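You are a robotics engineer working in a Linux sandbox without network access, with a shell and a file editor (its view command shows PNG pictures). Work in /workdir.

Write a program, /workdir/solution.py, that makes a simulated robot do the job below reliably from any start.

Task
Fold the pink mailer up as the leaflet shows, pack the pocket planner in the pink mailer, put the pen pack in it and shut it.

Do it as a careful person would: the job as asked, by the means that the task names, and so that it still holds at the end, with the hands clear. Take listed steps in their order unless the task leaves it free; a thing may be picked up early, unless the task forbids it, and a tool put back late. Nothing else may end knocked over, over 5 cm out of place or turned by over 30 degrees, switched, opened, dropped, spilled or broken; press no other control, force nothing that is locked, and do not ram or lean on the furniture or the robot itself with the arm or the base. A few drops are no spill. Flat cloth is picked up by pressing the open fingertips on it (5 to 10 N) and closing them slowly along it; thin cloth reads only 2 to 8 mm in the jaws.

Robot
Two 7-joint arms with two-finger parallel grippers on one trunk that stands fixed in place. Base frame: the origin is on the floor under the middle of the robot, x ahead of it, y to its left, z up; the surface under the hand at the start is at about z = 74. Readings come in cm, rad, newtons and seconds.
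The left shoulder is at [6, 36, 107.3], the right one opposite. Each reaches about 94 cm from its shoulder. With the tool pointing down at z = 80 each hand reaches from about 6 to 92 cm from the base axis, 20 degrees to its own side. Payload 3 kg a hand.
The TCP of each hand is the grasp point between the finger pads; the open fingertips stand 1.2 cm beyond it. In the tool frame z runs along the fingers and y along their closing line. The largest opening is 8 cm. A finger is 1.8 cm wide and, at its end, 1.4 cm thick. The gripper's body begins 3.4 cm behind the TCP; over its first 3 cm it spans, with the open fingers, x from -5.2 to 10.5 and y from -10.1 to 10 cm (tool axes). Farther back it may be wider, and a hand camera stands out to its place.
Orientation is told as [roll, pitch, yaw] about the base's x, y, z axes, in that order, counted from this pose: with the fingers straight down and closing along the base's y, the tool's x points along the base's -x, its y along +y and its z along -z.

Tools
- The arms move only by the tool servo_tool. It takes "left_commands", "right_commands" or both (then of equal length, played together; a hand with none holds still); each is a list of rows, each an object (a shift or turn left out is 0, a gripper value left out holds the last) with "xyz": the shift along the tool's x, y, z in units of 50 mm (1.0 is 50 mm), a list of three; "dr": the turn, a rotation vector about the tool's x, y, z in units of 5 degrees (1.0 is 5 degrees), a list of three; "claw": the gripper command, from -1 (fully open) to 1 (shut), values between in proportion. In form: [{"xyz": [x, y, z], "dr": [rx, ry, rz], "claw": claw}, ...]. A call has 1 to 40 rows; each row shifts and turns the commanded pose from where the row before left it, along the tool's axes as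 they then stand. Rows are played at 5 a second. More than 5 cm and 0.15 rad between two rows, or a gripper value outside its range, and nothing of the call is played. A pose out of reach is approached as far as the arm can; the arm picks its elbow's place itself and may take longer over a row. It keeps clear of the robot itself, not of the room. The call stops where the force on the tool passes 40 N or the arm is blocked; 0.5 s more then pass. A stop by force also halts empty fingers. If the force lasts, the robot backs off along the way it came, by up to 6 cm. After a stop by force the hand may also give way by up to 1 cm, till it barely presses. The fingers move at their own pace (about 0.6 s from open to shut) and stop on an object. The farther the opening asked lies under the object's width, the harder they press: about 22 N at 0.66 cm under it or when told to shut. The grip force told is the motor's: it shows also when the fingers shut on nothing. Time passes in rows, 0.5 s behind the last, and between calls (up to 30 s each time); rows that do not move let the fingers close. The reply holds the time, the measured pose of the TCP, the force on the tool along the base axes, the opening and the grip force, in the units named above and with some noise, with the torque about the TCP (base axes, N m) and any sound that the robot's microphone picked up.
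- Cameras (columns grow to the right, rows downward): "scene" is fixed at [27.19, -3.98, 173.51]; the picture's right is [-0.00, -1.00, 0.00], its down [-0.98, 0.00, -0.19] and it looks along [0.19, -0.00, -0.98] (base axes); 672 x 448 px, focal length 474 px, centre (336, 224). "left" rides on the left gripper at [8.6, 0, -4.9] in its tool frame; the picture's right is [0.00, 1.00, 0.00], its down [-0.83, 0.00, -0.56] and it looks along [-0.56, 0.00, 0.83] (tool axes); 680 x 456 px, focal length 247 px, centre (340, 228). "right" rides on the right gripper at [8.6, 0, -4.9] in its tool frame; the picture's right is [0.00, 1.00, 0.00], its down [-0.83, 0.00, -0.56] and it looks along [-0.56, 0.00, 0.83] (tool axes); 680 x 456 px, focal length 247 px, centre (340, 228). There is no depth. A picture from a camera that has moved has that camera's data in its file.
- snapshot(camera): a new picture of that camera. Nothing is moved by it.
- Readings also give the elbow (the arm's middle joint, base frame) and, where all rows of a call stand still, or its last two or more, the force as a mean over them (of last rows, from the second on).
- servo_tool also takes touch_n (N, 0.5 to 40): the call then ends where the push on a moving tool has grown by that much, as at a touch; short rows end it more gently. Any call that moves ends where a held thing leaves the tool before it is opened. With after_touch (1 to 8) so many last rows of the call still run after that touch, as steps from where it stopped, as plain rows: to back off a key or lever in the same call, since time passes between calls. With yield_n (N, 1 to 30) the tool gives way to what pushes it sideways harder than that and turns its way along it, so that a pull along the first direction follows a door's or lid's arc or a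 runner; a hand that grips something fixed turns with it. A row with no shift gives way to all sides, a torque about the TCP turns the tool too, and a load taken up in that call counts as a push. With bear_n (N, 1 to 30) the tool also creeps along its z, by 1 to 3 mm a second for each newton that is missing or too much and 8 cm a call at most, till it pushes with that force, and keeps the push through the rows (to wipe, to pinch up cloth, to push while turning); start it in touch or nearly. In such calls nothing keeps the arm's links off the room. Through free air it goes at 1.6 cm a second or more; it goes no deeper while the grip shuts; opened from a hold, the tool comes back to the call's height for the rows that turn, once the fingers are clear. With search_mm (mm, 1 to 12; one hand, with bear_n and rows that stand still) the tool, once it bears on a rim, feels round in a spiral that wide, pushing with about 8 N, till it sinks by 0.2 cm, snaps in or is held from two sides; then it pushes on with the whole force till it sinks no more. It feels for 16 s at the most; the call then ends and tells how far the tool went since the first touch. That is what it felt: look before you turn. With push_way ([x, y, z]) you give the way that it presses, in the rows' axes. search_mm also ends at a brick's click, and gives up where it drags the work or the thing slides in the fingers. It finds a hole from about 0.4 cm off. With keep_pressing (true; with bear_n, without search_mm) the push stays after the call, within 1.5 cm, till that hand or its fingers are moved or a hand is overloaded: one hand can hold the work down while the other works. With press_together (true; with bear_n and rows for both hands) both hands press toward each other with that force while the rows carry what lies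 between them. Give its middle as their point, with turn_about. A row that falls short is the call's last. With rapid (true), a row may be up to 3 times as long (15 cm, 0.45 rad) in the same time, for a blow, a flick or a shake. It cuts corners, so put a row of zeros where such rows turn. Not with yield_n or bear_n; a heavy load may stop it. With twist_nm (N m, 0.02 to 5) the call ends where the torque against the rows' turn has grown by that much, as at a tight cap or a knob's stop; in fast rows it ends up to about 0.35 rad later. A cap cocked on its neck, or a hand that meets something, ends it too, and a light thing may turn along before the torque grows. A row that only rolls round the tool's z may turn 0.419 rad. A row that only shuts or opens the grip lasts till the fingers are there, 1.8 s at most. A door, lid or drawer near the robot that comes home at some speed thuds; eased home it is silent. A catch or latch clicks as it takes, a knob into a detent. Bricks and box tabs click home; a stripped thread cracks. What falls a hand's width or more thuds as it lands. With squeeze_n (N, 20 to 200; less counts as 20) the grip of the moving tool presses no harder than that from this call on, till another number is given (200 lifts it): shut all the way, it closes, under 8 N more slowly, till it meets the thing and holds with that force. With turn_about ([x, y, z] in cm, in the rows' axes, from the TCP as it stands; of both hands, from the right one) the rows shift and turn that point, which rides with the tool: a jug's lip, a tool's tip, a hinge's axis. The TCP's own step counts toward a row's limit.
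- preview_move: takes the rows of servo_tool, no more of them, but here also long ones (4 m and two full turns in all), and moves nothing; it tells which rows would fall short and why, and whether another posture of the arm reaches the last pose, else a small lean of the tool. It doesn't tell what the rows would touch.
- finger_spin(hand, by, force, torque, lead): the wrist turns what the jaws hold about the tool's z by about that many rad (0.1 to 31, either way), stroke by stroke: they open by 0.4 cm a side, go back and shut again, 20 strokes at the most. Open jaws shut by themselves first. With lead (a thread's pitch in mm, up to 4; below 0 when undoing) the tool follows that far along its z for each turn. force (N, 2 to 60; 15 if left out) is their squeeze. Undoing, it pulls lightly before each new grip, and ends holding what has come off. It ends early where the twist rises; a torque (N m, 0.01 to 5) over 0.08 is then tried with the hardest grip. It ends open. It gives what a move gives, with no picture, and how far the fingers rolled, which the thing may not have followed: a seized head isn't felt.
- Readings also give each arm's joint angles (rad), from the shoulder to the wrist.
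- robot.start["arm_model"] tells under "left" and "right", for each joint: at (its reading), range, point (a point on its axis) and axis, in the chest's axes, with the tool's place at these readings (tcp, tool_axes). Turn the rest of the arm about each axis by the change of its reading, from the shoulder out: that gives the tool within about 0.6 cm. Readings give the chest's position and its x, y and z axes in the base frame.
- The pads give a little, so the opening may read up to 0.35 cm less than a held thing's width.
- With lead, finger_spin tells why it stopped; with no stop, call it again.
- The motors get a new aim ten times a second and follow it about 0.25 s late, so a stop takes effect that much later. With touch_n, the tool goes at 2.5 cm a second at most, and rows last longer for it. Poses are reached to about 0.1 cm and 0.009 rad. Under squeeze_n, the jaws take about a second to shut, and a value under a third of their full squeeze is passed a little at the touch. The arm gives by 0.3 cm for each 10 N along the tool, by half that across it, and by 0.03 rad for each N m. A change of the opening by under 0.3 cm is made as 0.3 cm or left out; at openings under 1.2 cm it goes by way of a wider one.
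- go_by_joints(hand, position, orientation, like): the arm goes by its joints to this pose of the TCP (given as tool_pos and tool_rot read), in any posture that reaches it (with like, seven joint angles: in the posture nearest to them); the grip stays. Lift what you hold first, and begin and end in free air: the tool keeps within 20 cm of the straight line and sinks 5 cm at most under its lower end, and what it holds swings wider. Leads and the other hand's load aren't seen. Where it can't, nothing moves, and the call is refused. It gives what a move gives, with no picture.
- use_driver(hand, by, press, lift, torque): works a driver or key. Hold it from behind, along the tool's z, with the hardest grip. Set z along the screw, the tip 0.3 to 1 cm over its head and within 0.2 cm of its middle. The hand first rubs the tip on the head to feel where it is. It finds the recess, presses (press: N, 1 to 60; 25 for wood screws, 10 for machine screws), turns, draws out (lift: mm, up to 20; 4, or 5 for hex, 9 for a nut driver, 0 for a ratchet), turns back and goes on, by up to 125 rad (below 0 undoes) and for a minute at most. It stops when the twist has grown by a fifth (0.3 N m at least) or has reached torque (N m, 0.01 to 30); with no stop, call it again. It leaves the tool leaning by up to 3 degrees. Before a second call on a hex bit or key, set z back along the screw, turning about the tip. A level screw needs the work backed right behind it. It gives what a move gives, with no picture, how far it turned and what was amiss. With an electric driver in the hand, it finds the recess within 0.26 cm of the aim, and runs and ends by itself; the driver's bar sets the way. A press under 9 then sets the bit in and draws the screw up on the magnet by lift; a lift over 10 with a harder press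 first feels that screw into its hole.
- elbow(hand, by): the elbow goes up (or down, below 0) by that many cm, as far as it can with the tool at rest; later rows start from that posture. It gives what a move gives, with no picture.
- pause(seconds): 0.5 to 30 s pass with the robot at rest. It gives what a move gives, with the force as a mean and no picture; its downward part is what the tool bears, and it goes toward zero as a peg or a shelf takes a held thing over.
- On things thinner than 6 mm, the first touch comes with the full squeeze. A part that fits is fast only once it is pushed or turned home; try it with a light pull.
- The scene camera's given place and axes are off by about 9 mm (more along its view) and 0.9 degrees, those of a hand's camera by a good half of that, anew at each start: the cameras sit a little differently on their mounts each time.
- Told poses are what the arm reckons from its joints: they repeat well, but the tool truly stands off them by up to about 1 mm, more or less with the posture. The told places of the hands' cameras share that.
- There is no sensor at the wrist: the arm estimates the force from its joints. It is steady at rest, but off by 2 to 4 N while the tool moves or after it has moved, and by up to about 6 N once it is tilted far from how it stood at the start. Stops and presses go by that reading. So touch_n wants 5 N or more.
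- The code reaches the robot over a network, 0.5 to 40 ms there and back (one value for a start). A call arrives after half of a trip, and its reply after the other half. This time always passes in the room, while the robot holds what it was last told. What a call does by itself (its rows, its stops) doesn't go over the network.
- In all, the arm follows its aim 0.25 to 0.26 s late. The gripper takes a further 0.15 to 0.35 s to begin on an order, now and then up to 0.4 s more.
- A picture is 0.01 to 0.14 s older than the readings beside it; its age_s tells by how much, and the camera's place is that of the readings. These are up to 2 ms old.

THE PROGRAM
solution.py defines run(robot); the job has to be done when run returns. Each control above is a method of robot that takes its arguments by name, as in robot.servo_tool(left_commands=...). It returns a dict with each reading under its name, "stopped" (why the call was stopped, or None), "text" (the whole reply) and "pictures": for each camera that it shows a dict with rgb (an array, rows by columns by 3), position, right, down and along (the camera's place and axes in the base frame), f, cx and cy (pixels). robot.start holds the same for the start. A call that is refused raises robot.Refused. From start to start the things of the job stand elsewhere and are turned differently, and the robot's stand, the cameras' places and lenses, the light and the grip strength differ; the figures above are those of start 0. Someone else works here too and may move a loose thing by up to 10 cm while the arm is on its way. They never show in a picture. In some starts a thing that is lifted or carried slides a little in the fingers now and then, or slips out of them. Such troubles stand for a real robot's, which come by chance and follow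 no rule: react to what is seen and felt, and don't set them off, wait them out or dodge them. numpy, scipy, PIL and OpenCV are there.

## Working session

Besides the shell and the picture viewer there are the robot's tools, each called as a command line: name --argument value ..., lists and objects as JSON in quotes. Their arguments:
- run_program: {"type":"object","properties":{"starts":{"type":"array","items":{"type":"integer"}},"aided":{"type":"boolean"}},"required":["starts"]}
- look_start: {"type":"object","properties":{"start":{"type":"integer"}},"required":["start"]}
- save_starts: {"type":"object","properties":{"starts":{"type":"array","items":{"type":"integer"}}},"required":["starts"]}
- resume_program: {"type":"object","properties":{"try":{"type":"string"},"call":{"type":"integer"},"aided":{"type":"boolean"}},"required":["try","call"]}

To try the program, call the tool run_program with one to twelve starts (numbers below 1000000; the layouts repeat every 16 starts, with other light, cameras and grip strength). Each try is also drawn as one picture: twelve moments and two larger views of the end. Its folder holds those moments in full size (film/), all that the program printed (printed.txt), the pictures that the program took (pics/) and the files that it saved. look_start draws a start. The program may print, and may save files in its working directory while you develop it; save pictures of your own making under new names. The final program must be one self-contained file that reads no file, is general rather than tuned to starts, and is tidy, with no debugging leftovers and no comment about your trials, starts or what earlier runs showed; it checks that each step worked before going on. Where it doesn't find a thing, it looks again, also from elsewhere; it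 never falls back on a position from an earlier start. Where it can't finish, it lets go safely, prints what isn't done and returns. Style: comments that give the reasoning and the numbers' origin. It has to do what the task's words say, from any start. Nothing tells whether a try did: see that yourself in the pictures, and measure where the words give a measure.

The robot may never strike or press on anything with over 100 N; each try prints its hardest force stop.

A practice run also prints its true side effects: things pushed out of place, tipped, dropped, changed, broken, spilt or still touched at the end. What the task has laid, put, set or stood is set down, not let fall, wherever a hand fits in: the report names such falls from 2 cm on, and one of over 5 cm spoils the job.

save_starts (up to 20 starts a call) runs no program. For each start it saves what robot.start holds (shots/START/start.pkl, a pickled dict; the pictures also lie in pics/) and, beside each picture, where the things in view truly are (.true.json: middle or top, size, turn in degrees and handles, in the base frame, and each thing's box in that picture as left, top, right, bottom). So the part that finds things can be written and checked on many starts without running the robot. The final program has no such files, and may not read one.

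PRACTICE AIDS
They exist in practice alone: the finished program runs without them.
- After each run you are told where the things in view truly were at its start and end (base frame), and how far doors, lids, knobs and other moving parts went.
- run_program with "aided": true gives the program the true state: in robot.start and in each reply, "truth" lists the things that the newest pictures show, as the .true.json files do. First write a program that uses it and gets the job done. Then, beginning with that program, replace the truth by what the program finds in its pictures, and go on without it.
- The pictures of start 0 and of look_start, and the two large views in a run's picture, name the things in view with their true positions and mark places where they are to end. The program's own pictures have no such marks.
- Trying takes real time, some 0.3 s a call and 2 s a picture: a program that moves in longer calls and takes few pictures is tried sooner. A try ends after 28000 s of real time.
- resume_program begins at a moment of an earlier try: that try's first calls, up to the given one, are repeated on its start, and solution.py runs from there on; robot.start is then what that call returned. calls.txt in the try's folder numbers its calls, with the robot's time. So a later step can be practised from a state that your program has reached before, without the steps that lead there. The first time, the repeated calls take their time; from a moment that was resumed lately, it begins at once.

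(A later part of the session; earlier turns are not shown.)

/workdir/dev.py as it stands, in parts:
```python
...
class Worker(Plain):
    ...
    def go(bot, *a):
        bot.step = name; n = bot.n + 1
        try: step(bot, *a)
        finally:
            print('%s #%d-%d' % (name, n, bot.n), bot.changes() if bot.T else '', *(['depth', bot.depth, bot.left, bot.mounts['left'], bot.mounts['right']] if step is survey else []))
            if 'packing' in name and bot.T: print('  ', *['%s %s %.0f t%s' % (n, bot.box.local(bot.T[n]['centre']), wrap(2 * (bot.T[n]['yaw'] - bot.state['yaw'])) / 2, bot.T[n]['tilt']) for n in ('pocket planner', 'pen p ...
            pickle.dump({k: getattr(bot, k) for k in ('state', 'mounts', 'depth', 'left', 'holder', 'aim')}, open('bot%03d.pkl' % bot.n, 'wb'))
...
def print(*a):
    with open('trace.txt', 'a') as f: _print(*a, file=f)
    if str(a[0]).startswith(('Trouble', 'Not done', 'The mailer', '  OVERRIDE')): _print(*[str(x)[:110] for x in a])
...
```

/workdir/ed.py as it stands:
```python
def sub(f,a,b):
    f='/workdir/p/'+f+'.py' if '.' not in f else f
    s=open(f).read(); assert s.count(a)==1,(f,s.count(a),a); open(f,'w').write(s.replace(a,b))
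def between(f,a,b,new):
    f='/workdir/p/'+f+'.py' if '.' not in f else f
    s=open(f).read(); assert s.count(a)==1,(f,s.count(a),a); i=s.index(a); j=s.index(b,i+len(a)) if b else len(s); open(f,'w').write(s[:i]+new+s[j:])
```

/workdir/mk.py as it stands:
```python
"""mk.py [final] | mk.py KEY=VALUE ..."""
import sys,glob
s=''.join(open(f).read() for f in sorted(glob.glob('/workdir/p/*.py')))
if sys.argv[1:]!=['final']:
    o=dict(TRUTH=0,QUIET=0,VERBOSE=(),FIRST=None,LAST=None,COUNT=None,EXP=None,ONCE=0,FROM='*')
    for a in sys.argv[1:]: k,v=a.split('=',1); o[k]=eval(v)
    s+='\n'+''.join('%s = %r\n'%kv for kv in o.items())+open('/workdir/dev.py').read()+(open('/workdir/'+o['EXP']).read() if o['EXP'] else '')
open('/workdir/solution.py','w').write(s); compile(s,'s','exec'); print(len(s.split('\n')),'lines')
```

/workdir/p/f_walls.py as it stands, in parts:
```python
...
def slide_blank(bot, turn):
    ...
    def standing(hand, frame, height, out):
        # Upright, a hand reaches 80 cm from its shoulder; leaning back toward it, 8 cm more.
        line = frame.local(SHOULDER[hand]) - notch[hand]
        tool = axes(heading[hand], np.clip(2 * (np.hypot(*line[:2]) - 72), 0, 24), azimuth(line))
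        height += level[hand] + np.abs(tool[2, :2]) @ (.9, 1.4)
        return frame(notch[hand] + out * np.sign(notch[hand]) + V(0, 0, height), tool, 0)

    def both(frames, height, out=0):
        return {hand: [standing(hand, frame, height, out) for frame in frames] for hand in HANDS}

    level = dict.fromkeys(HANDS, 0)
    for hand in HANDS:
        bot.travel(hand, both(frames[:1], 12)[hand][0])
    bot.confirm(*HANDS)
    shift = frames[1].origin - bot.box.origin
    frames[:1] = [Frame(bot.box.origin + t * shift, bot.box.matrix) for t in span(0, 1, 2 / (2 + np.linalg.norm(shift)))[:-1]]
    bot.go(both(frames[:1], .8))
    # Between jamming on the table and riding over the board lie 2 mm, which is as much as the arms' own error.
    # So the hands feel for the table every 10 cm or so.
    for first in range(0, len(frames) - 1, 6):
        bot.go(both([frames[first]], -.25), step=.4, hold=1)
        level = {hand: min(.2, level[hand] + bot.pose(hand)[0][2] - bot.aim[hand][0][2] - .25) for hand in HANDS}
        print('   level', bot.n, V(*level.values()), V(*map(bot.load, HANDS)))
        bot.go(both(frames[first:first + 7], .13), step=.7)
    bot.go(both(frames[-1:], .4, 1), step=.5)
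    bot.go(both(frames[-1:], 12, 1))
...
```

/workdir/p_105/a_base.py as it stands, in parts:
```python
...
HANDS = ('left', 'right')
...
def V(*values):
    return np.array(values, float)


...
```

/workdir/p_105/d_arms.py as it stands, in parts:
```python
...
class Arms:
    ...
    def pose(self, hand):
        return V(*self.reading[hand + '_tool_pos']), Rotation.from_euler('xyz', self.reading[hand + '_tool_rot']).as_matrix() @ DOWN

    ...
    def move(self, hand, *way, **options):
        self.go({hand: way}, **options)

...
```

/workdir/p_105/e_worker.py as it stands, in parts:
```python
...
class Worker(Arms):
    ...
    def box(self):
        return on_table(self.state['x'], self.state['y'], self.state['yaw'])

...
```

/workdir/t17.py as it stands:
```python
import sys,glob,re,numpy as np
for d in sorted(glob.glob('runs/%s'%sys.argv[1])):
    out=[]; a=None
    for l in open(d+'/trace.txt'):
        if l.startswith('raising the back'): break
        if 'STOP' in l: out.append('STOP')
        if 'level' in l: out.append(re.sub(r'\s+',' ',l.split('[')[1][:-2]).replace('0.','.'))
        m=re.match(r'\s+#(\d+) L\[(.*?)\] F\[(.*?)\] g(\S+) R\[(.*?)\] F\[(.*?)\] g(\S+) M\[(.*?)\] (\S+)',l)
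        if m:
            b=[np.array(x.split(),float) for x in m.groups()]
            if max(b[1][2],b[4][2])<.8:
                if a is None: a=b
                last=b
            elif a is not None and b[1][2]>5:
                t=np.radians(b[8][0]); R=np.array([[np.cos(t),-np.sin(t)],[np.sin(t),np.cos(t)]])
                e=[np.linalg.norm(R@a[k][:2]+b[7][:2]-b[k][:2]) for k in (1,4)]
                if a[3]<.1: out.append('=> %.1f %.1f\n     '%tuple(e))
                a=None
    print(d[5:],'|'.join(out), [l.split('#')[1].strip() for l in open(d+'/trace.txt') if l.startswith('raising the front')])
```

run_program --starts '[121,123,125,127]' --aided true

```text
start 121: the program ran to its end; ended at 305 s after 189 calls; force stops 4, the hardest at 40 N; side effects: none; picture: runs/111_start121/film.png
truly, at the start (base frame, cm): pink mailer middle [53.9, 13.7, 74.1], turned -27.0 degrees; pocket planner middle [58.6, -18.9, 75.2], turned -111.0 degrees; pink mailer inside top [54.1, 14.1, 74.3], turned -27.0 degrees; pen pack middle [67.6, -22.6, 75.2], turned -116.0 degrees; pink mailer back wall middle [57.7, 21.2, 74.1], turned to -0.0 degrees (shut 90.0, open 0.0); order tray middle [63.0, -20.7, 74.5], turned -113.0 degrees; pink mailer lid middle [61.4, 28.5, 74.1], turned to -0.0 degrees (shut 90.0, open 0.0); pink mailer left back ear middle [47.9, 26.0, 74.1], turned to 0.0 degrees (shut 90.0, open 0.0); pink mailer left lid wing middle [52.6, 33.0, 74.1], turned to 0.0 degrees (shut 90.0, open 0.0); pink mailer left outer wall middle [43.4, 19.1, 74.1], turned to -0.0 degrees (shut 90.0, open 0.0); pink mailer tuck flap middle [64.9, 35.4, 74.1], turned to -0.0 degrees (shut 90.0, open 0.0); pink mailer right back ear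 middle [67.3, 16.1, 74.1], turned to 0.0 degrees (shut 90.0, open 0.0); pink mailer right lid wing middle [70.2, 24.0, 74.1], turned to 0.0 degrees (shut 90.0, open 0.0); pink mailer left wall top middle [40.4, 20.5, 74.1], turned to -0.0 degrees (shut 90.0, open 0.0); pink mailer left inner wall middle [37.5, 22.0, 74.1], turned to -0.0 degrees (shut 90.0, open 0.0); pink mailer right outer wall middle [64.4, 8.4, 74.1], turned to -0.0 degrees (shut 90.0, open 0.0)
truly, at the end (base frame, cm): pink mailer middle [55.6, 25.1, 74.2], turned -179.0 degrees; pocket planner middle [58.6, -18.9, 75.2], turned -111.0 degrees; pink mailer inside top [55.6, 24.7, 74.3], turned -179.0 degrees; pen pack middle [67.6, -22.6, 75.2], turned -116.0 degrees; pink mailer front wall middle [55.5, 31.5, 76.9], turned to 68.7 degrees (shut 90.0, open 0.0); pink mailer right front ear middle [44.6, 31.4, 76.8], turned to 0.2 degrees (shut 90.0, open 0.0); pink mailer left front ear middle [66.4, 31.6, 76.8], turned to 0.0 degrees (shut 90.0, open 0.0); pink mailer back wall middle [55.7, 16.7, 74.2], turned to 0.0 degrees (shut 90.0, open 0.0); pink mailer right outer wall middle [43.8, 24.9, 74.2], turned to 0.1 degrees (shut 90.0, open 0.0); pink mailer right back ear middle [44.8, 16.7, 74.2], turned to 0.9 degrees (shut 90.0, open 0.0); pink mailer left outer wall middle [67.4, 25.2, 74.2], turned to 0.0 degrees (shut 90.0, open 0.0); pink mailer right wall top middle [40.5, 24.9, 74.2], turned to 0.8 degrees (shut 90.0, open 0.0); pink mailer left back ear middle [66.5, 17.0, 74.2], turned to 0.1 degrees (shut 90.0, open 0.0); pink mailer left wall top middle [70.7, 25.3, 74.2], turned to 0.1 degrees (shut 90.0, open 0.0); pink mailer right inner wall middle [37.3, 24.9, 74.3],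 turned to 0.9 degrees (shut 90.0, open 0.0); pink mailer lid middle [55.8, 8.5, 74.2], turned to -0.0 degrees (shut 90.0, open 0.0)
truly, parts that move: pink mailer back wall turns from 90 (shut) to 0 (open) degrees: -0 at the start, -0 to 0.3 on the way, 0 at the end; pink mailer lid turns from 90 (shut) to 0 (open) degrees: -0 at the start, -0.1 to 0.3 on the way, -0 at the end; pink mailer left back ear turns from 90 (shut) to 0 (open) degrees: 0 at the start, 0 to 0.2 on the way, 0.1 at the end; pink mailer left lid wing turns from 90 (shut) to 0 (open) degrees: 0 at the start, 0 to 0.1 on the way, 0.1 at the end; pink mailer left outer wall turns from 90 (shut) to 0 (open) degrees: -0 at the start, -0 to 0.1 on the way, 0 at the end; pink mailer tuck flap turns from 90 (shut) to 0 (open) degrees: -0 at the start, -0.4 to 1.3 on the way, 1.2 at the end; pink mailer right back ear turns from 90 (shut) to 0 (open) degrees: 0 at the start, 0 to 0.9 on the way, 0.9 at the end; pink mailer right lid wing turns from 90 (shut) to 0 (open) degrees: 0 at the start, 0 to 1.3 on the way, 0 at the end
Trouble while raising the front wall: stopped in row 4 (left hand): the force on the tool passed its limit at 
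Trouble while raising the front wall: stopped in row 2 (right hand): the force on the tool passed its limit at
Trouble while raising the front wall: stopped in row 4 (left hand): the force on the tool passed its limit at

start 123: the program ran to its end; ended at 211 s after 141 calls; force stops 4, the hardest at 40 N; side effects: none; picture: runs/111_start123/film.png
truly, at the start (base frame, cm): pink mailer middle [50.1, 11.0, 74.1], turned 23.0 degrees; pocket planner middle [41.3, -29.7, 75.2], turned -106.0 degrees; pink mailer inside top [49.9, 11.4, 74.3], turned 23.0 degrees; pen pack middle [50.7, -32.7, 75.2], turned -111.0 degrees; order tray middle [45.9, -31.1, 74.5], turned -108.0 degrees; pink mailer right outer wall middle [60.9, 15.6, 74.1], turned to -0.0 degrees (shut 90.0, open 0.0); pink mailer right back ear middle [56.8, 22.8, 74.1], turned to 0.0 degrees (shut 90.0, open 0.0); pink mailer right wall top middle [63.9, 16.9, 74.1], turned to 0.0 degrees (shut 90.0, open 0.0); pink mailer back wall middle [46.8, 18.7, 74.1], turned to -0.0 degrees (shut 90.0, open 0.0); pink mailer right inner wall middle [66.9, 18.2, 74.1], turned to 0.0 degrees (shut 90.0, open 0.0); pink mailer right front ear middle [63.3, 7.7, 74.1], turned to -0.0 degrees (shut 90.0, open 0.0); pink mailer right lid wing middle [52.6, 30.1, 74.1], turned to 0.0 degrees (shut 90.0, open 0.0); pink mailer front wall middle [53.3, 3.4, 74.1], turned to 0.0 degrees (shut 90.0, open 0.0); pink mailer lid middle [43.6, 26.2, 74.1], turned to -0.0 degrees (shut 90.0, open 0.0); pink mailer left back ear middle [36.9, 14.3, 74.1], turned to 0.0 degrees (shut 90.0, open 0.0); pink mailer left outer wall middle [39.2, 6.4, 74.1], turned to -0.0 degrees (shut 90.0, open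 0.0)
truly, at the end (base frame, cm): pink mailer middle [52.0, 23.1, 74.2], turned 163.0 degrees; pocket planner middle [41.3, -29.7, 75.2], turned -106.0 degrees; pink mailer inside top [51.9, 22.7, 74.3], turned 163.0 degrees; pen pack middle [50.7, -32.7, 75.2], turned -111.0 degrees; pink mailer right front ear middle [44.0, 34.1, 74.2], turned to 0.0 degrees (shut 90.0, open 0.0); pink mailer left lid wing middle [56.6, 4.3, 74.2], turned to 0.3 degrees (shut 90.0, open 0.0); pink mailer right wall top middle [37.6, 27.5, 74.2], turned to 0.0 degrees (shut 90.0, open 0.0); pink mailer right outer wall middle [40.7, 26.5, 74.2], turned to -0.0 degrees (shut 90.0, open 0.0); pink mailer right inner wall middle [34.5, 28.4, 74.2], turned to 0.1 degrees (shut 90.0, open 0.0); pink mailer tuck flap middle [44.9, -0.2, 74.2], turned to 1.4 degrees (shut 90.0, open 0.0); pink mailer lid middle [47.2, 7.2, 74.2], turned to -0.0 degrees (shut 90.0, open 0.0); pink mailer front wall middle [54.4, 31.0, 74.2], turned to -0.0 degrees (shut 90.0, open 0.0); pink mailer left back ear middle [60.0, 12.0, 74.2], turned to 1.1 degrees (shut 90.0, open 0.0); pink mailer right back ear middle [39.2, 18.4, 74.2], turned to 0.0 degrees (shut 90.0, open 0.0); pink mailer back wall middle [49.6, 15.1, 74.2], turned to -0.0 degrees (shut 90.0, open 0.0); pink mailer right lid wing middle [37.7, 10.1, 74.2], turned to 0.1 degrees (shut 90.0, open 0.0)
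truly, parts that move: pink mailer right outer wall turns from 90 (shut) to 0 (open) degrees: -0 at the start, -0.1 to 0.2 on the way, -0 at the end; pink mailer right back ear turns from 90 (shut) to 0 (open) degrees: 0 at the start, 0 to 0.1 on the way, 0 at the end; pink mailer right wall top turns from 90 (shut) to 0 (open) degrees: 0 at the start, -0.3 to 0 on the way, 0 at the end; pink mailer back wall turns from 90 (shut) to 0 (open) degrees: -0 at the start, -0.4 to -0 on the way, -0 at the end; pink mailer right inner wall turns from 90 (shut) to 0 (open) degrees: 0 at the start, -0.2 to 0.1 on the way, 0.1 at the end; pink mailer right front ear turns from 90 (shut) to 0 (open) degrees: -0 at the start, -0 to 0.6 on the way, 0 at the end; pink mailer right lid wing turns from 90 (shut) to 0 (open) degrees: 0 at the start, 0 to 0.1 on the way, 0.1 at the end; pink mailer front wall turns from 90 (shut) to 0 (open) degrees: 0 at the start, -0.1 to 0.1 on the way, -0 at the end
Trouble while raising the front wall: stopped in row 4 (left hand): the force on the tool passed its limit at 
Trouble while raising the front wall: stopped in row 4 (right hand): the force on the tool passed its limit at
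Trouble while raising the front wall: stopped in row 4 (left hand): the force on the tool passed its limit at 
Trouble while raising the front wall: stopped in row 2 (left hand): the force on the tool passed its limit at 
Not done: raising the front wall, end.

start 125: the program ran to its end; ended at 185 s after 118 calls; force stops 5, the hardest at 40 N; side effects: none; picture: runs/111_start125/film.png
truly, at the start (base frame, cm): pink mailer middle [60.6, 17.1, 74.1], turned -110.0 degrees; pocket planner middle [56.0, -29.7, 75.2], turned -71.0 degrees; pink mailer inside top [61.0, 17.0, 74.3], turned -110.0 degrees; pen pack middle [65.3, -26.7, 75.2], turned -76.0 degrees; pink mailer front wall middle [52.8, 19.9, 74.1], turned to 0.0 degrees (shut 90.0, open 0.0); pink mailer right front ear middle [49.3, 9.6, 74.1], turned to -0.0 degrees (shut 90.0, open 0.0); pink mailer right outer wall middle [56.7, 6.0, 74.1], turned to -0.0 degrees (shut 90.0, open 0.0); pink mailer right wall top middle [55.6, 2.9, 74.1], turned to 0.0 degrees (shut 90.0, open 0.0); pink mailer left front ear middle [56.5, 30.1, 74.1], turned to -0.0 degrees (shut 90.0, open 0.0); pink mailer back wall middle [68.5, 14.3, 74.1], turned to -0.0 degrees (shut 90.0, open 0.0); pink mailer left outer wall middle [64.6, 28.2, 74.1], turned to -0.0 degrees (shut 90.0, open 0.0); pink mailer right inner wall middle [54.5, -0.2, 74.1], turned to 0.0 degrees (shut 90.0, open 0.0); pink mailer right back ear middle [64.8, 4.1, 74.1], turned to 0.0 degrees (shut 90.0, open 0.0); order tray middle [60.5, -28.2, 74.5], turned -73.0 degrees; pink mailer left wall top middle [65.7, 31.3, 74.1], turned to 0.0 degrees (shut 90.0, open 0.0); pink mailer left back ear middle [72.0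, 24.6, 74.1], turned to 0.0 degrees (shut 90.0, open 0.0)
truly, at the end (base frame, cm): pink mailer middle [52.8, 22.6, 74.2], turned -144.0 degrees; pocket planner middle [56.0, -29.7, 75.2], turned -71.0 degrees; pink mailer inside top [53.0, 22.3, 74.3], turned -144.0 degrees; pen pack middle [65.3, -26.7, 75.2], turned -76.0 degrees; pink mailer left front ear middle [56.8, 35.6, 74.2], turned to -0.0 degrees (shut 90.0, open 0.0); pink mailer right lid wing middle [54.4, 3.4, 74.2], turned to 0.9 degrees (shut 90.0, open 0.0); pink mailer left wall top middle [65.0, 31.4, 74.2], turned to 0.1 degrees (shut 90.0, open 0.0); pink mailer left outer wall middle [62.3, 29.5, 74.2], turned to -0.0 degrees (shut 90.0, open 0.0); pink mailer left inner wall middle [67.6, 33.3, 74.2], turned to 0.2 degrees (shut 90.0, open 0.0); pink mailer tuck flap middle [66.9, 2.8, 74.2], turned to 1.1 degrees (shut 90.0, open 0.0); pink mailer lid middle [62.4, 9.1, 74.2], turned to 0.1 degrees (shut 90.0, open 0.0); pink mailer front wall middle [47.9, 29.4, 74.2], turned to 0.0 degrees (shut 90.0, open 0.0); pink mailer right back ear middle [48.7, 9.6, 74.2], turned to 1.0 degrees (shut 90.0, open 0.0); pink mailer left back ear middle [66.4, 22.2, 74.2], turned to -0.0 degrees (shut 90.0, open 0.0); pink mailer back wall middle [57.6, 15.8, 74.2], turned to -0.2 degrees (shut 90.0, open 0.0); pink mailer left lid wing middle [70.4, 14.8, 74.2], turned to 0.0 degrees (shut 90.0, open 0.0)
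truly, parts that move: pink mailer front wall turns from 90 (shut) to 0 (open) degrees: 0 at the start, 0 to 0 on the way, 0 at the end; pink mailer right front ear turns from 90 (shut) to 0 (open) degrees: -0 at the start, -0 to 0.3 on the way, 0.3 at the end; pink mailer right outer wall turns from 90 (shut) to 0 (open) degrees: -0 at the start, -0 to 0.6 on the way, -0 at the end; pink mailer right wall top turns from 90 (shut) to 0 (open) degrees: 0 at the start, 0 to 0.1 on the way, 0.1 at the end; pink mailer left front ear turns from 90 (shut) to 0 (open) degrees: -0 at the start, -0 to 0.2 on the way, -0 at the end; pink mailer back wall turns from 90 (shut) to 0 (open) degrees: -0 at the start, -0.2 to 0.6 on the way, -0.2 at the end; pink mailer left outer wall turns from 90 (shut) to 0 (open) degrees: -0 at the start, -0.1 to 1.4 on the way, -0 at the end; pink mailer right inner wall turns from 90 (shut) to 0 (open) degrees: 0 at the start, 0 to 0.1 on the way, 0.1 at the end
Trouble while raising the front wall: stopped in row 2 (left hand): the force on the tool passed its limit at 
Trouble while raising the front wall: stopped in row 2 (left hand): the force on the tool passed its limit at 
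Trouble while raising the front wall: stopped in row 4 (right hand): the force on the tool passed its limit at
Trouble while raising the front wall: stopped in row 2 (right hand): the force on the tool passed its limit at
Not done: raising the front wall, end.

start 127: the program ran to its end; ended at 219 s after 141 calls; force stops 4, the hardest at 40 N; side effects: none; picture: runs/111_start127/film.png
truly, at the start (base frame, cm): pink mailer middle [57.6, -7.0, 74.1], turned 64.0 degrees; pocket planner middle [59.1, -39.6, 75.2], turned -66.0 degrees; pink mailer inside top [57.3, -6.8, 74.3], turned 64.0 degrees; pen pack middle [68.1, -35.9, 75.2], turned -71.0 degrees; pink mailer right outer wall middle [62.8, 3.7, 74.1], turned to -0.0 degrees (shut 90.0, open 0.0); pink mailer right wall top middle [64.2, 6.6, 74.1], turned to 0.0 degrees (shut 90.0, open 0.0); pink mailer right back ear middle [55.0, 6.4, 74.1], turned to 0.0 degrees (shut 90.0, open 0.0); pink mailer right front ear middle [69.8, -0.7, 74.1], turned to -0.0 degrees (shut 90.0, open 0.0); pink mailer left inner wall middle [49.7, -23.4, 74.1], turned to 0.0 degrees (shut 90.0, open 0.0); pink mailer back wall middle [50.1, -3.3, 74.1], turned to -0.0 degrees (shut 90.0, open 0.0); pink mailer right inner wall middle [65.6, 9.5, 74.1], turned to 0.0 degrees (shut 90.0, open 0.0); order tray middle [63.5, -37.8, 74.5], turned -68.0 degrees; pink mailer front wall middle [65.1, -10.6, 74.1], turned to 0.0 degrees (shut 90.0, open 0.0); pink mailer left wall top middle [51.1, -20.5, 74.1], turned to 0.0 degrees (shut 90.0, open 0.0); pink mailer right lid wing middle [47.0, 9.1, 74.1], turned to 0.0 degrees (shut 90.0, open 0.0); pink mailer lid middle [42.7, 0.2, 74.1],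 turned to -0.0 degrees (shut 90.0, open 0.0)
truly, at the end (base frame, cm): pink mailer middle [56.5, 23.5, 74.2], turned 166.0 degrees; pocket planner middle [59.1, -39.6, 75.2], turned -66.0 degrees; pink mailer inside top [56.4, 23.1, 74.3], turned 166.0 degrees; pen pack middle [68.1, -35.9, 75.2], turned -71.0 degrees; pink mailer left front ear middle [69.0, 28.9, 74.2], turned to 1.0 degrees (shut 90.0, open 0.0); pink mailer left wall top middle [71.2, 20.0, 74.2], turned to 0.1 degrees (shut 90.0, open 0.0); pink mailer left outer wall middle [68.0, 20.7, 74.2], turned to 0.1 degrees (shut 90.0, open 0.0); pink mailer left inner wall middle [74.3, 19.2, 74.2], turned to 0.0 degrees (shut 90.0, open 0.0); pink mailer right lid wing middle [43.0, 9.7, 74.2], turned to 1.4 degrees (shut 90.0, open 0.0); pink mailer tuck flap middle [50.8, -0.2, 74.2], turned to 1.2 degrees (shut 90.0, open 0.0); pink mailer lid middle [52.6, 7.4, 74.2], turned to -0.2 degrees (shut 90.0, open 0.0); pink mailer front wall middle [58.5, 31.6, 74.2], turned to -0.0 degrees (shut 90.0, open 0.0); pink mailer left back ear middle [65.1, 13.0, 74.2], turned to 0.2 degrees (shut 90.0, open 0.0); pink mailer right back ear middle [44.0, 18.1, 74.2], turned to 0.9 degrees (shut 90.0, open 0.0); pink mailer back wall middle [54.5, 15.4, 74.2], turned to 0.1 degrees (shut 90.0, open 0.0); pink mailer left lid wing middle [62.2, 5.1, 74.2], turned to 0.5 degrees (shut 90.0, open 0.0)
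truly, parts that move: pink mailer right outer wall turns from 90 (shut) to 0 (open) degrees: -0 at the start, -0 to 1 on the way, 0 at the end; pink mailer right wall top turns from 90 (shut) to 0 (open) degrees: 0 at the start, 0 to 0.6 on the way, 0.5 at the end; pink mailer right back ear turns from 90 (shut) to 0 (open) degrees: 0 at the start, 0 to 0.9 on the way, 0.9 at the end; pink mailer right front ear turns from 90 (shut) to 0 (open) degrees: -0 at the start, -0 to 0.3 on the way, 0.1 at the end; pink mailer left inner wall turns from 90 (shut) to 0 (open) degrees: 0 at the start, 0 to 0.1 on the way, 0 at the end; pink mailer back wall turns from 90 (shut) to 0 (open) degrees: -0 at the start, -0.6 to 0.9 on the way, 0.1 at the end; pink mailer right inner wall turns from 90 (shut) to 0 (open) degrees: 0 at the start, 0 to 0.3 on the way, 0.3 at the end; pink mailer front wall turns from 90 (shut) to 0 (open) degrees: 0 at the start, -0.1 to 0.5 on the way, -0 at the end
Trouble while raising the front wall: stopped in row 2 (right hand): the force on the tool passed its limit at
Trouble while raising the front wall: stopped in row 2 (right hand): the force on the tool passed its limit at
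Trouble while raising the front wall: stopped in row 4 (right hand): the force on the tool passed its limit at
Trouble while raising the front wall: stopped in row 2 (right hand): the force on the tool passed its limit at
Not done: raising the front wall, end.
```

```bash
cd /workdir; python t17.py '111_*'
```

```text
111_start121 STOP|STOP| .04 -. |STOP|=> 1.5 0.2
     | .05 -.01|.08 .01|.09 .02|=> 1.2 1.6
     | .05 -.02|.06 .2 |.08 . |=> 5.1 16.8
     |STOP|=> 0.3 0.2
     | .07 -. | .06 -.02|=> 1.1 2.4
      ['31-42', '49-65', '72-130', '137-189']
111_start123 -. .01|.01 .03|. .02|=> 0.9 1.7
     |STOP|=> 0.6 0.2
     |STOP|=> 0.6 0.3
     |STOP|-.01 .01|. .02|. .02|STOP|=> 0.3 1.5
      ['33-66', '73-87', '94-108', '115-135']
111_start125  .03 -.06|STOP|=> 1.8 1.9
     | .03 -.04|STOP|=> 1.2 1.5
     |STOP|STOP|=> 0.7 0.3
     | .04 -.01|STOP|=> 0.6 0.8
      ['32-45', '52-68', '75-89', '96-112']
111_start127 -. -.11| .01 -.12| .01 -.13|=> 2.9 1.0
     |-.02 -.21|STOP|=> 0.6 0.6
     |-.01 -.11| .01 -.11|STOP|=> 0.6 0.9
     |STOP|=> 0.2 0.4
     |-.02 -.12|STOP|=> 0.4 0.9
      ['32-67', '74-92', '99-112', '119-135']
```

```bash
cd /workdir; python - <<'E'
from ed import *
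between('f_walls',"    shift = frames[1].origin - bot.box.origin","    bot.go(both(frames[-1:], .4, 1)","""    frames[0] = bot.box
    # Between jamming on the table and riding over the board lie less than 2 mm, which is as much as an arm's own error.
    # So the hands feel for the table first, and slowly, as it is hard.
    bot.go(both(frames[:1], 1))
    bot.go(both(frames[:1], .25), step=.4)
    bot.go(both(frames[:1], -.2), step=.06)
    level = {hand: min(.12, bot.pose(hand)[0][2] - bot.aim[hand][0][2] - .2) for hand in HANDS}
    print('   level', bot.n, V(*level.values()), V(*map(bot.load, HANDS)))
    bot.go(both(frames[:1], .11))
    bot.go(both(frames[1:], .11), step=.7)
""")
E
python mk.py TRUTH=2 QUIET=0 "VERBOSE=('',)" LAST=2
```

```text
1589 lines
```

run_program --starts '[121,123,125,127]' --aided true

```text
start 121: the program ran to its end; ended at 172 s after 102 calls; force stops 0; side effects: none; picture: runs/112_start121/film.png
truly, at the start (base frame, cm): pink mailer middle [53.9, 13.7, 74.1], turned -27.0 degrees; pocket planner middle [58.6, -18.9, 75.2], turned -111.0 degrees; pink mailer inside top [54.1, 14.1, 74.3], turned -27.0 degrees; pen pack middle [67.6, -22.6, 75.2], turned -116.0 degrees; pink mailer back wall middle [57.7, 21.2, 74.1], turned to -0.0 degrees (shut 90.0, open 0.0); order tray middle [63.0, -20.7, 74.5], turned -113.0 degrees; pink mailer lid middle [61.4, 28.5, 74.1], turned to -0.0 degrees (shut 90.0, open 0.0); pink mailer left back ear middle [47.9, 26.0, 74.1], turned to 0.0 degrees (shut 90.0, open 0.0); pink mailer left lid wing middle [52.6, 33.0, 74.1], turned to 0.0 degrees (shut 90.0, open 0.0); pink mailer left outer wall middle [43.4, 19.1, 74.1], turned to -0.0 degrees (shut 90.0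, open 0.0); pink mailer tuck flap middle [64.9, 35.4, 74.1], turned to -0.0 degrees (shut 90.0, open 0.0); pink mailer right back ear middle [67.3, 16.1, 74.1], turned to 0.0 degrees (shut 90.0, open 0.0); pink mailer right lid wing middle [70.2, 24.0, 74.1], turned to 0.0 degrees (shut 90.0, open 0.0); pink mailer left wall top middle [40.4, 20.5, 74.1], turned to -0.0 degrees (shut 90.0, open 0.0); pink mailer left inner wall middle [37.5, 22.0, 74.1], turned to -0.0 degrees (shut 90.0, open 0.0); pink mailer right outer wall middle [64.4, 8.4, 74.1], turned to -0.0 degrees (shut 90.0, open 0.0)
truly, at the end (base frame, cm): pink mailer middle [55.8, 24.9, 74.2], turned -179.0 degrees; pocket planner middle [58.6, -18.9, 75.2], turned -111.0 degrees; pink mailer inside top [55.8, 24.5, 74.3], turned -179.0 degrees; pen pack middle [67.6, -22.6, 75.2], turned -116.0 degrees; pink mailer front wall middle [55.7, 31.4, 76.9], turned to 68.7 degrees (shut 90.0, open 0.0); pink mailer right front ear middle [44.8, 31.2, 76.8], turned to 0.1 degrees (shut 90.0, open 0.0); pink mailer left front ear middle [66.6, 31.4, 76.8], turned to 0.1 degrees (shut 90.0, open 0.0); pink mailer back wall middle [55.8, 16.5, 74.2], turned to 0.0 degrees (shut 90.0, open 0.0); pink mailer right outer wall middle [44.0, 24.8, 74.2], turned to 0.1 degrees (shut 90.0, open 0.0); pink mailer right back ear middle [45.0, 16.6, 74.2], turned to 0.1 degrees (shut 90.0, open 0.0); pink mailer left outer wall middle [67.6, 25.0, 74.2], turned to 0.0 degrees (shut 90.0, open 0.0); pink mailer right wall top middle [40.7, 24.8, 74.2], turned to 0.1 degrees (shut 90.0, open 0.0); pink mailer left back ear middle [66.7, 16.8, 74.2], turned to 0.0 degrees (shut 90.0, open 0.0); pink mailer left wall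 top middle [70.9, 25.1, 74.2], turned to 0.2 degrees (shut 90.0, open 0.0); pink mailer right inner wall middle [37.5, 24.7, 74.2], turned to 0.0 degrees (shut 90.0, open 0.0); pink mailer lid middle [55.9, 8.4, 74.2], turned to -0.0 degrees (shut 90.0, open 0.0)
truly, parts that move: pink mailer back wall turns from 90 (shut) to 0 (open) degrees: -0 at the start, -0 to 0.3 on the way, 0 at the end; pink mailer lid turns from 90 (shut) to 0 (open) degrees: -0 at the start, -0 to -0 on the way, -0 at the end; pink mailer left back ear turns from 90 (shut) to 0 (open) degrees: 0 at the start, 0 to 0 on the way, 0 at the end; pink mailer left lid wing turns from 90 (shut) to 0 (open) degrees: 0 at the start, 0 to 0 on the way, 0 at the end; pink mailer left outer wall turns from 90 (shut) to 0 (open) degrees: -0 at the start, -0 to -0 on the way, 0 at the end; pink mailer tuck flap turns from 90 (shut) to 0 (open) degrees: -0 at the start, -0 to -0 on the way, 0 at the end; pink mailer right back ear turns from 90 (shut) to 0 (open) degrees: 0 at the start, 0 to 0.1 on the way, 0.1 at the end; pink mailer right lid wing turns from 90 (shut) to 0 (open) degrees: 0 at the start, 0 to 0.2 on the way, 0.2 at the end

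start 123: the program ran to its end; ended at 181 s after 104 calls; force stops 0; side effects: none; picture: runs/112_start123/film.png
truly, at the start (base frame, cm): pink mailer middle [50.1, 11.0, 74.1], turned 23.0 degrees; pocket planner middle [41.3, -29.7, 75.2], turned -106.0 degrees; pink mailer inside top [49.9, 11.4, 74.3], turned 23.0 degrees; pen pack middle [50.7, -32.7, 75.2], turned -111.0 degrees; order tray middle [45.9, -31.1, 74.5], turned -108.0 degrees; pink mailer right outer wall middle [60.9, 15.6, 74.1], turned to -0.0 degrees (shut 90.0, open 0.0); pink mailer right back ear middle [56.8, 22.8, 74.1], turned to 0.0 degrees (shut 90.0, open 0.0); pink mailer right wall top middle [63.9, 16.9, 74.1], turned to 0.0 degrees (shut 90.0, open 0.0); pink mailer back wall middle [46.8, 18.7, 74.1], turned to -0.0 degrees (shut 90.0, open 0.0); pink mailer right inner wall middle [66.9, 18.2, 74.1], turned to 0.0 degrees (shut 90.0, open 0.0); pink mailer right front ear middle [63.3, 7.7, 74.1], turned to -0.0 degrees (shut 90.0, open 0.0); pink mailer right lid wing middle [52.6, 30.1, 74.1], turned to 0.0 degrees (shut 90.0, open 0.0); pink mailer front wall middle [53.3, 3.4, 74.1], turned to 0.0 degrees (shut 90.0, open 0.0); pink mailer lid middle [43.6, 26.2, 74.1], turned to -0.0 degrees (shut 90.0, open 0.0); pink mailer left back ear middle [36.9, 14.3, 74.1], turned to 0.0 degrees (shut 90.0, open 0.0); pink mailer left outer wall middle [39.2, 6.4, 74.1], turned to -0.0 degrees (shut 90.0, open 0.0)
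truly, at the end (base frame, cm): pink mailer middle [52.6, 21.9, 74.2], turned 174.0 degrees; pocket planner middle [41.3, -29.7, 75.2], turned -106.0 degrees; pink mailer inside top [52.6, 21.5, 74.3], turned 174.0 degrees; pen pack middle [50.7, -32.7, 75.2], turned -111.0 degrees; pink mailer front wall middle [53.4, 28.3, 76.9], turned to 68.1 degrees (shut 90.0, open 0.0); pink mailer right front ear middle [42.6, 29.5, 76.8], turned to 0.0 degrees (shut 90.0, open 0.0); pink mailer left front ear middle [64.1, 27.0, 76.8], turned to 0.1 degrees (shut 90.0, open 0.0); pink mailer back wall middle [51.7, 13.5, 74.2], turned to 0.1 degrees (shut 90.0, open 0.0); pink mailer right outer wall middle [40.9, 23.2, 74.2], turned to 0.1 degrees (shut 90.0, open 0.0); pink mailer right back ear middle [40.9, 14.9, 74.2], turned to 0.0 degrees (shut 90.0, open 0.0); pink mailer right wall top middle [37.6, 23.6, 74.2], turned to 0.1 degrees (shut 90.0, open 0.0); pink mailer left outer wall middle [64.4, 20.5, 74.2], turned to 0.1 degrees (shut 90.0, open 0.0); pink mailer left back ear middle [62.5, 12.5, 74.2], turned to 0.2 degrees (shut 90.0, open 0.0); pink mailer right inner wall middle [34.4, 23.9, 74.2], turned to -0.0 degrees (shut 90.0, open 0.0); pink mailer left wall top middle [67.6, 20.2, 74.2], turned to 0.1 degrees (shut 90.0, open 0.0); order tray middle [45.9, -31.1, 74.5], turned -108.0 degrees
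truly, parts that move: pink mailer right outer wall turns from 90 (shut) to 0 (open) degrees: -0 at the start, -0 to 0.1 on the way, 0.1 at the end; pink mailer right back ear turns from 90 (shut) to 0 (open) degrees: 0 at the start, 0 to 0 on the way, 0 at the end; pink mailer right wall top turns from 90 (shut) to 0 (open) degrees: 0 at the start, 0 to 0.1 on the way, 0.1 at the end; pink mailer back wall turns from 90 (shut) to 0 (open) degrees: -0 at the start, -0 to 0.2 on the way, 0.1 at the end; pink mailer right inner wall turns from 90 (shut) to 0 (open) degrees: 0 at the start, 0 to 0 on the way, -0 at the end; pink mailer right front ear turns from 90 (shut) to 0 (open) degrees: -0 at the start, -0 to -0 on the way, 0 at the end; pink mailer right lid wing turns from 90 (shut) to 0 (open) degrees: 0 at the start, 0 to 0.1 on the way, 0.1 at the end; pink mailer front wall turns from 90 (shut) to 0 (open) degrees: 0 at the start, 0 to 121.5 on the way, 68.1 at the end

start 125: the program ran to its end; ended at 209 s after 123 calls; force stops 1, the hardest at 40 N; side effects: none; picture: runs/112_start125/film.png
truly, at the start (base frame, cm): pink mailer middle [60.6, 17.1, 74.1], turned -110.0 degrees; pocket planner middle [56.0, -29.7, 75.2], turned -71.0 degrees; pink mailer inside top [61.0, 17.0, 74.3], turned -110.0 degrees; pen pack middle [65.3, -26.7, 75.2], turned -76.0 degrees; pink mailer front wall middle [52.8, 19.9, 74.1], turned to 0.0 degrees (shut 90.0, open 0.0); pink mailer right front ear middle [49.3, 9.6, 74.1], turned to -0.0 degrees (shut 90.0, open 0.0); pink mailer right outer wall middle [56.7, 6.0, 74.1], turned to -0.0 degrees (shut 90.0, open 0.0); pink mailer right wall top middle [55.6, 2.9, 74.1], turned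 to 0.0 degrees (shut 90.0, open 0.0); pink mailer left front ear middle [56.5, 30.1, 74.1], turned to -0.0 degrees (shut 90.0, open 0.0); pink mailer back wall middle [68.5, 14.3, 74.1], turned to -0.0 degrees (shut 90.0, open 0.0); pink mailer left outer wall middle [64.6, 28.2, 74.1], turned to -0.0 degrees (shut 90.0, open 0.0); pink mailer right inner wall middle [54.5, -0.2, 74.1], turned to 0.0 degrees (shut 90.0, open 0.0); pink mailer right back ear middle [64.8, 4.1, 74.1], turned to 0.0 degrees (shut 90.0, open 0.0); order tray middle [60.5, -28.2, 74.5], turned -73.0 degrees; pink mailer left wall top middle [65.7, 31.3, 74.1], turned to 0.0 degrees (shut 90.0, open 0.0); pink mailer left back ear middle [72.0, 24.6, 74.1], turned to 0.0 degrees (shut 90.0, open 0.0)
truly, at the end (base frame, cm): pink mailer middle [54.6, 22.5, 74.2], turned 179.0 degrees; pocket planner middle [56.0, -29.7, 75.2], turned -71.0 degrees; pink mailer inside top [54.6, 22.1, 74.3], turned 179.0 degrees; pen pack middle [65.3, -26.7, 75.2], turned -76.0 degrees; pink mailer front wall middle [54.7, 28.9, 76.9], turned to 69.4 degrees (shut 90.0, open 0.0); pink mailer right front ear middle [43.8, 29.0, 76.8], turned to 0.1 degrees (shut 90.0, open 0.0); pink mailer left front ear middle [65.5, 28.7, 76.8], turned to 0.1 degrees (shut 90.0, open 0.0); pink mailer back wall middle [54.5, 14.1, 74.2], turned to 0.0 degrees (shut 90.0, open 0.0); pink mailer right outer wall middle [42.8, 22.6, 74.2], turned to 0.1 degrees (shut 90.0, open 0.0); pink mailer right back ear middle [43.6, 14.4, 74.2], turned to 0.1 degrees (shut 90.0, open 0.0); pink mailer left outer wall middle [66.4, 22.4, 74.2], turned to 0.2 degrees (shut 90.0, open 0.0); pink mailer right wall top middle [39.5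, 22.6, 74.2], turned to 0.0 degrees (shut 90.0, open 0.0); pink mailer left back ear middle [65.4, 14.1, 74.2], turned to 0.0 degrees (shut 90.0, open 0.0); pink mailer left wall top middle [69.7, 22.3, 74.2], turned to 0.1 degrees (shut 90.0, open 0.0); pink mailer right inner wall middle [36.3, 22.6, 74.2], turned to -0.0 degrees (shut 90.0, open 0.0); pink mailer lid middle [54.4, 5.9, 74.2], turned to -0.0 degrees (shut 90.0, open 0.0)
truly, parts that move: pink mailer front wall turns from 90 (shut) to 0 (open) degrees: 0 at the start, 0 to 123.8 on the way, 69.4 at the end; pink mailer right front ear turns from 90 (shut) to 0 (open) degrees: -0 at the start, -0 to 0.1 on the way, 0.1 at the end; pink mailer right outer wall turns from 90 (shut) to 0 (open) degrees: -0 at the start, -0 to 0.1 on the way, 0.1 at the end; pink mailer right wall top turns from 90 (shut) to 0 (open) degrees: 0 at the start, 0 to 0 on the way, 0 at the end; pink mailer left front ear turns from 90 (shut) to 0 (open) degrees: -0 at the start, -0 to 0.1 on the way, 0.1 at the end; pink mailer back wall turns from 90 (shut) to 0 (open) degrees: -0 at the start, -0 to 0.1 on the way, 0 at the end; pink mailer left outer wall turns from 90 (shut) to 0 (open) degrees: -0 at the start, -0 to 0.2 on the way, 0.2 at the end; pink mailer right inner wall turns from 90 (shut) to 0 (open) degrees: 0 at the start, 0 to 0 on the way, -0 at the end
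Trouble while raising the front wall: stopped in row 7 (left hand): the force on the tool passed its limit at

start 127: the program ran to its end; ended at 204 s after 126 calls; force stops 1, the hardest at 40 N; side effects: none; picture: runs/112_start127/film.png
truly, at the start (base frame, cm): pink mailer middle [57.6, -7.0, 74.1], turned 64.0 degrees; pocket planner middle [59.1, -39.6, 75.2], turned -66.0 degrees; pink mailer inside top [57.3, -6.8, 74.3], turned 64.0 degrees; pen pack middle [68.1, -35.9, 75.2], turned -71.0 degrees; pink mailer right outer wall middle [62.8, 3.7, 74.1], turned to -0.0 degrees (shut 90.0, open 0.0); pink mailer right wall top middle [64.2, 6.6, 74.1], turned to 0.0 degrees (shut 90.0, open 0.0); pink mailer right back ear middle [55.0, 6.4, 74.1], turned to 0.0 degrees (shut 90.0, open 0.0); pink mailer right front ear middle [69.8, -0.7, 74.1], turned to -0.0 degrees (shut 90.0, open 0.0); pink mailer left inner wall middle [49.7, -23.4, 74.1], turned to 0.0 degrees (shut 90.0, open 0.0); pink mailer back wall middle [50.1, -3.3, 74.1], turned to -0.0 degrees (shut 90.0, open 0.0); pink mailer right inner wall middle [65.6, 9.5, 74.1], turned to 0.0 degrees (shut 90.0, open 0.0); order tray middle [63.5, -37.8, 74.5], turned -68.0 degrees; pink mailer front wall middle [65.1, -10.6, 74.1], turned to 0.0 degrees (shut 90.0, open 0.0); pink mailer left wall top middle [51.1, -20.5, 74.1], turned to 0.0 degrees (shut 90.0, open 0.0); pink mailer right lid wing middle [47.0, 9.1, 74.1], turned to 0.0 degrees (shut 90.0, open 0.0); pink mailer lid middle [42.7, 0.2, 74.1], turned to -0.0 degrees (shut 90.0, open 0.0)
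truly, at the end (base frame, cm): pink mailer middle [55.1, 22.2, 74.2], turned 175.0 degrees; pocket planner middle [59.1, -39.6, 75.2], turned -66.0 degrees; pink mailer inside top [55.1, 21.8, 74.3], turned 175.0 degrees; pen pack middle [68.1, -35.9, 75.2], turned -71.0 degrees; pink mailer front wall middle [55.6, 28.7, 76.9], turned to 69.1 degrees (shut 90.0, open 0.0); pink mailer right front ear middle [44.8, 29.5, 76.8], turned to 0.1 degrees (shut 90.0, open 0.0); pink mailer left front ear middle [66.5, 27.7, 76.8], turned to 0.5 degrees (shut 90.0, open 0.0); pink mailer back wall middle [54.4, 13.9, 74.2], turned to 0.0 degrees (shut 90.0, open 0.0); pink mailer right outer wall middle [43.3, 23.2, 74.2], turned to 0.0 degrees (shut 90.0, open 0.0); pink mailer right back ear middle [43.6, 14.9, 74.2], turned to 0.1 degrees (shut 90.0, open 0.0); pink mailer left outer wall middle [66.9, 21.3, 74.2], turned to 0.0 degrees (shut 90.0, open 0.0); pink mailer right wall top middle [40.1, 23.5, 74.2], turned to 0.2 degrees (shut 90.0, open 0.0); pink mailer left back ear middle [65.3, 13.2, 74.2], turned to 1.0 degrees (shut 90.0, open 0.0); pink mailer right inner wall middle [36.9, 23.7, 74.2], turned to -0.1 degrees (shut 90.0, open 0.0); pink mailer left wall top middle [70.1, 21.0, 74.2], turned to 0.1 degrees (shut 90.0, open 0.0); pink mailer lid middle [53.8, 5.7, 74.2], turned to -0.0 degrees (shut 90.0, open 0.0)
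truly, parts that move: pink mailer right outer wall turns from 90 (shut) to 0 (open) degrees: -0 at the start, -0 to 1.1 on the way, 0 at the end; pink mailer right wall top turns from 90 (shut) to 0 (open) degrees: 0 at the start, -3.1 to 0.2 on the way, 0.2 at the end; pink mailer right back ear turns from 90 (shut) to 0 (open) degrees: 0 at the start, 0 to 0.2 on the way, 0.1 at the end; pink mailer right front ear turns from 90 (shut) to 0 (open) degrees: -0 at the start, -0 to 0.2 on the way, 0.1 at the end; pink mailer left inner wall turns from 90 (shut) to 0 (open) degrees: 0 at the start, 0 to 0 on the way, -0 at the end; pink mailer back wall turns from 90 (shut) to 0 (open) degrees: -0 at the start, -0.2 to 1.1 on the way, 0 at the end; pink mailer right inner wall turns from 90 (shut) to 0 (open) degrees: 0 at the start, -1 to 0 on the way, -0.1 at the end; pink mailer front wall turns from 90 (shut) to 0 (open) degrees: 0 at the start, 0 to 123.3 on the way, 69.1 at the end
Trouble while raising the front wall: stopped in row 31 (right hand): the force on the tool passed its limit a
```

```bash
cd /workdir; python t17.py '112_*'
```

```text
112_start121  .05 -.01|=> 1.6 1.2
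     | .05 -.03|=> 1.1 2.5
      ['31-102']
112_start123 -.01 .02|=> 1.1 1.7
     |.01 .02|=> 1.0 3.2
      ['33-104']
112_start125 STOP|=> 0.8 0.5
     | .03 -.04|=> 4.9 4.2
     |.01 . |=> 2.0 1.4
      ['32-44', '51-123']
112_start127 -.02 -.11|=> 2.7 1.0
     | . -.26|STOP|=> 0.9 0.5
     | .01 -.13|=> 1.3 2.0
      ['32-67', '74-126']
```

```bash
cd /workdir; python - <<'E'
from ed import *
between('f_walls',"    bot.go(both(frames[:1], -.2), step=.06)","    bot.go(both(frames[1:], .11), step=.7)","""    for hand in HANDS:
        below = standing(hand, frames[0], -.25, 0)
        bot.move(hand, below, step=.06, touch_n=6, loose=True)
        level[hand] = np.clip(bot.pose(hand)[0][2] - below[0][2] - .25, -.18, .12)
        bot.move(hand, standing(hand, frames[0], .11, 0))
    print('   level', bot.n, V(*level.values()), V(*map(bot.load, HANDS)))
""")
sub('f_walls',"height += level[hand] + np.abs(tool[2, :2]) @ (.9, 1.4)","height += level[hand] + np.linalg.norm(tool[2, :2] * (.9, 1.3))     # of the middle above the tips' rounded rim")
E
sed -i "s/if 'STOP' in l:/if 'STOP' in l and 'limit' in l:/" t17.py
python mk.py TRUTH=2 QUIET=0 "VERBOSE=('',)"
```

```text
1591 lines
```

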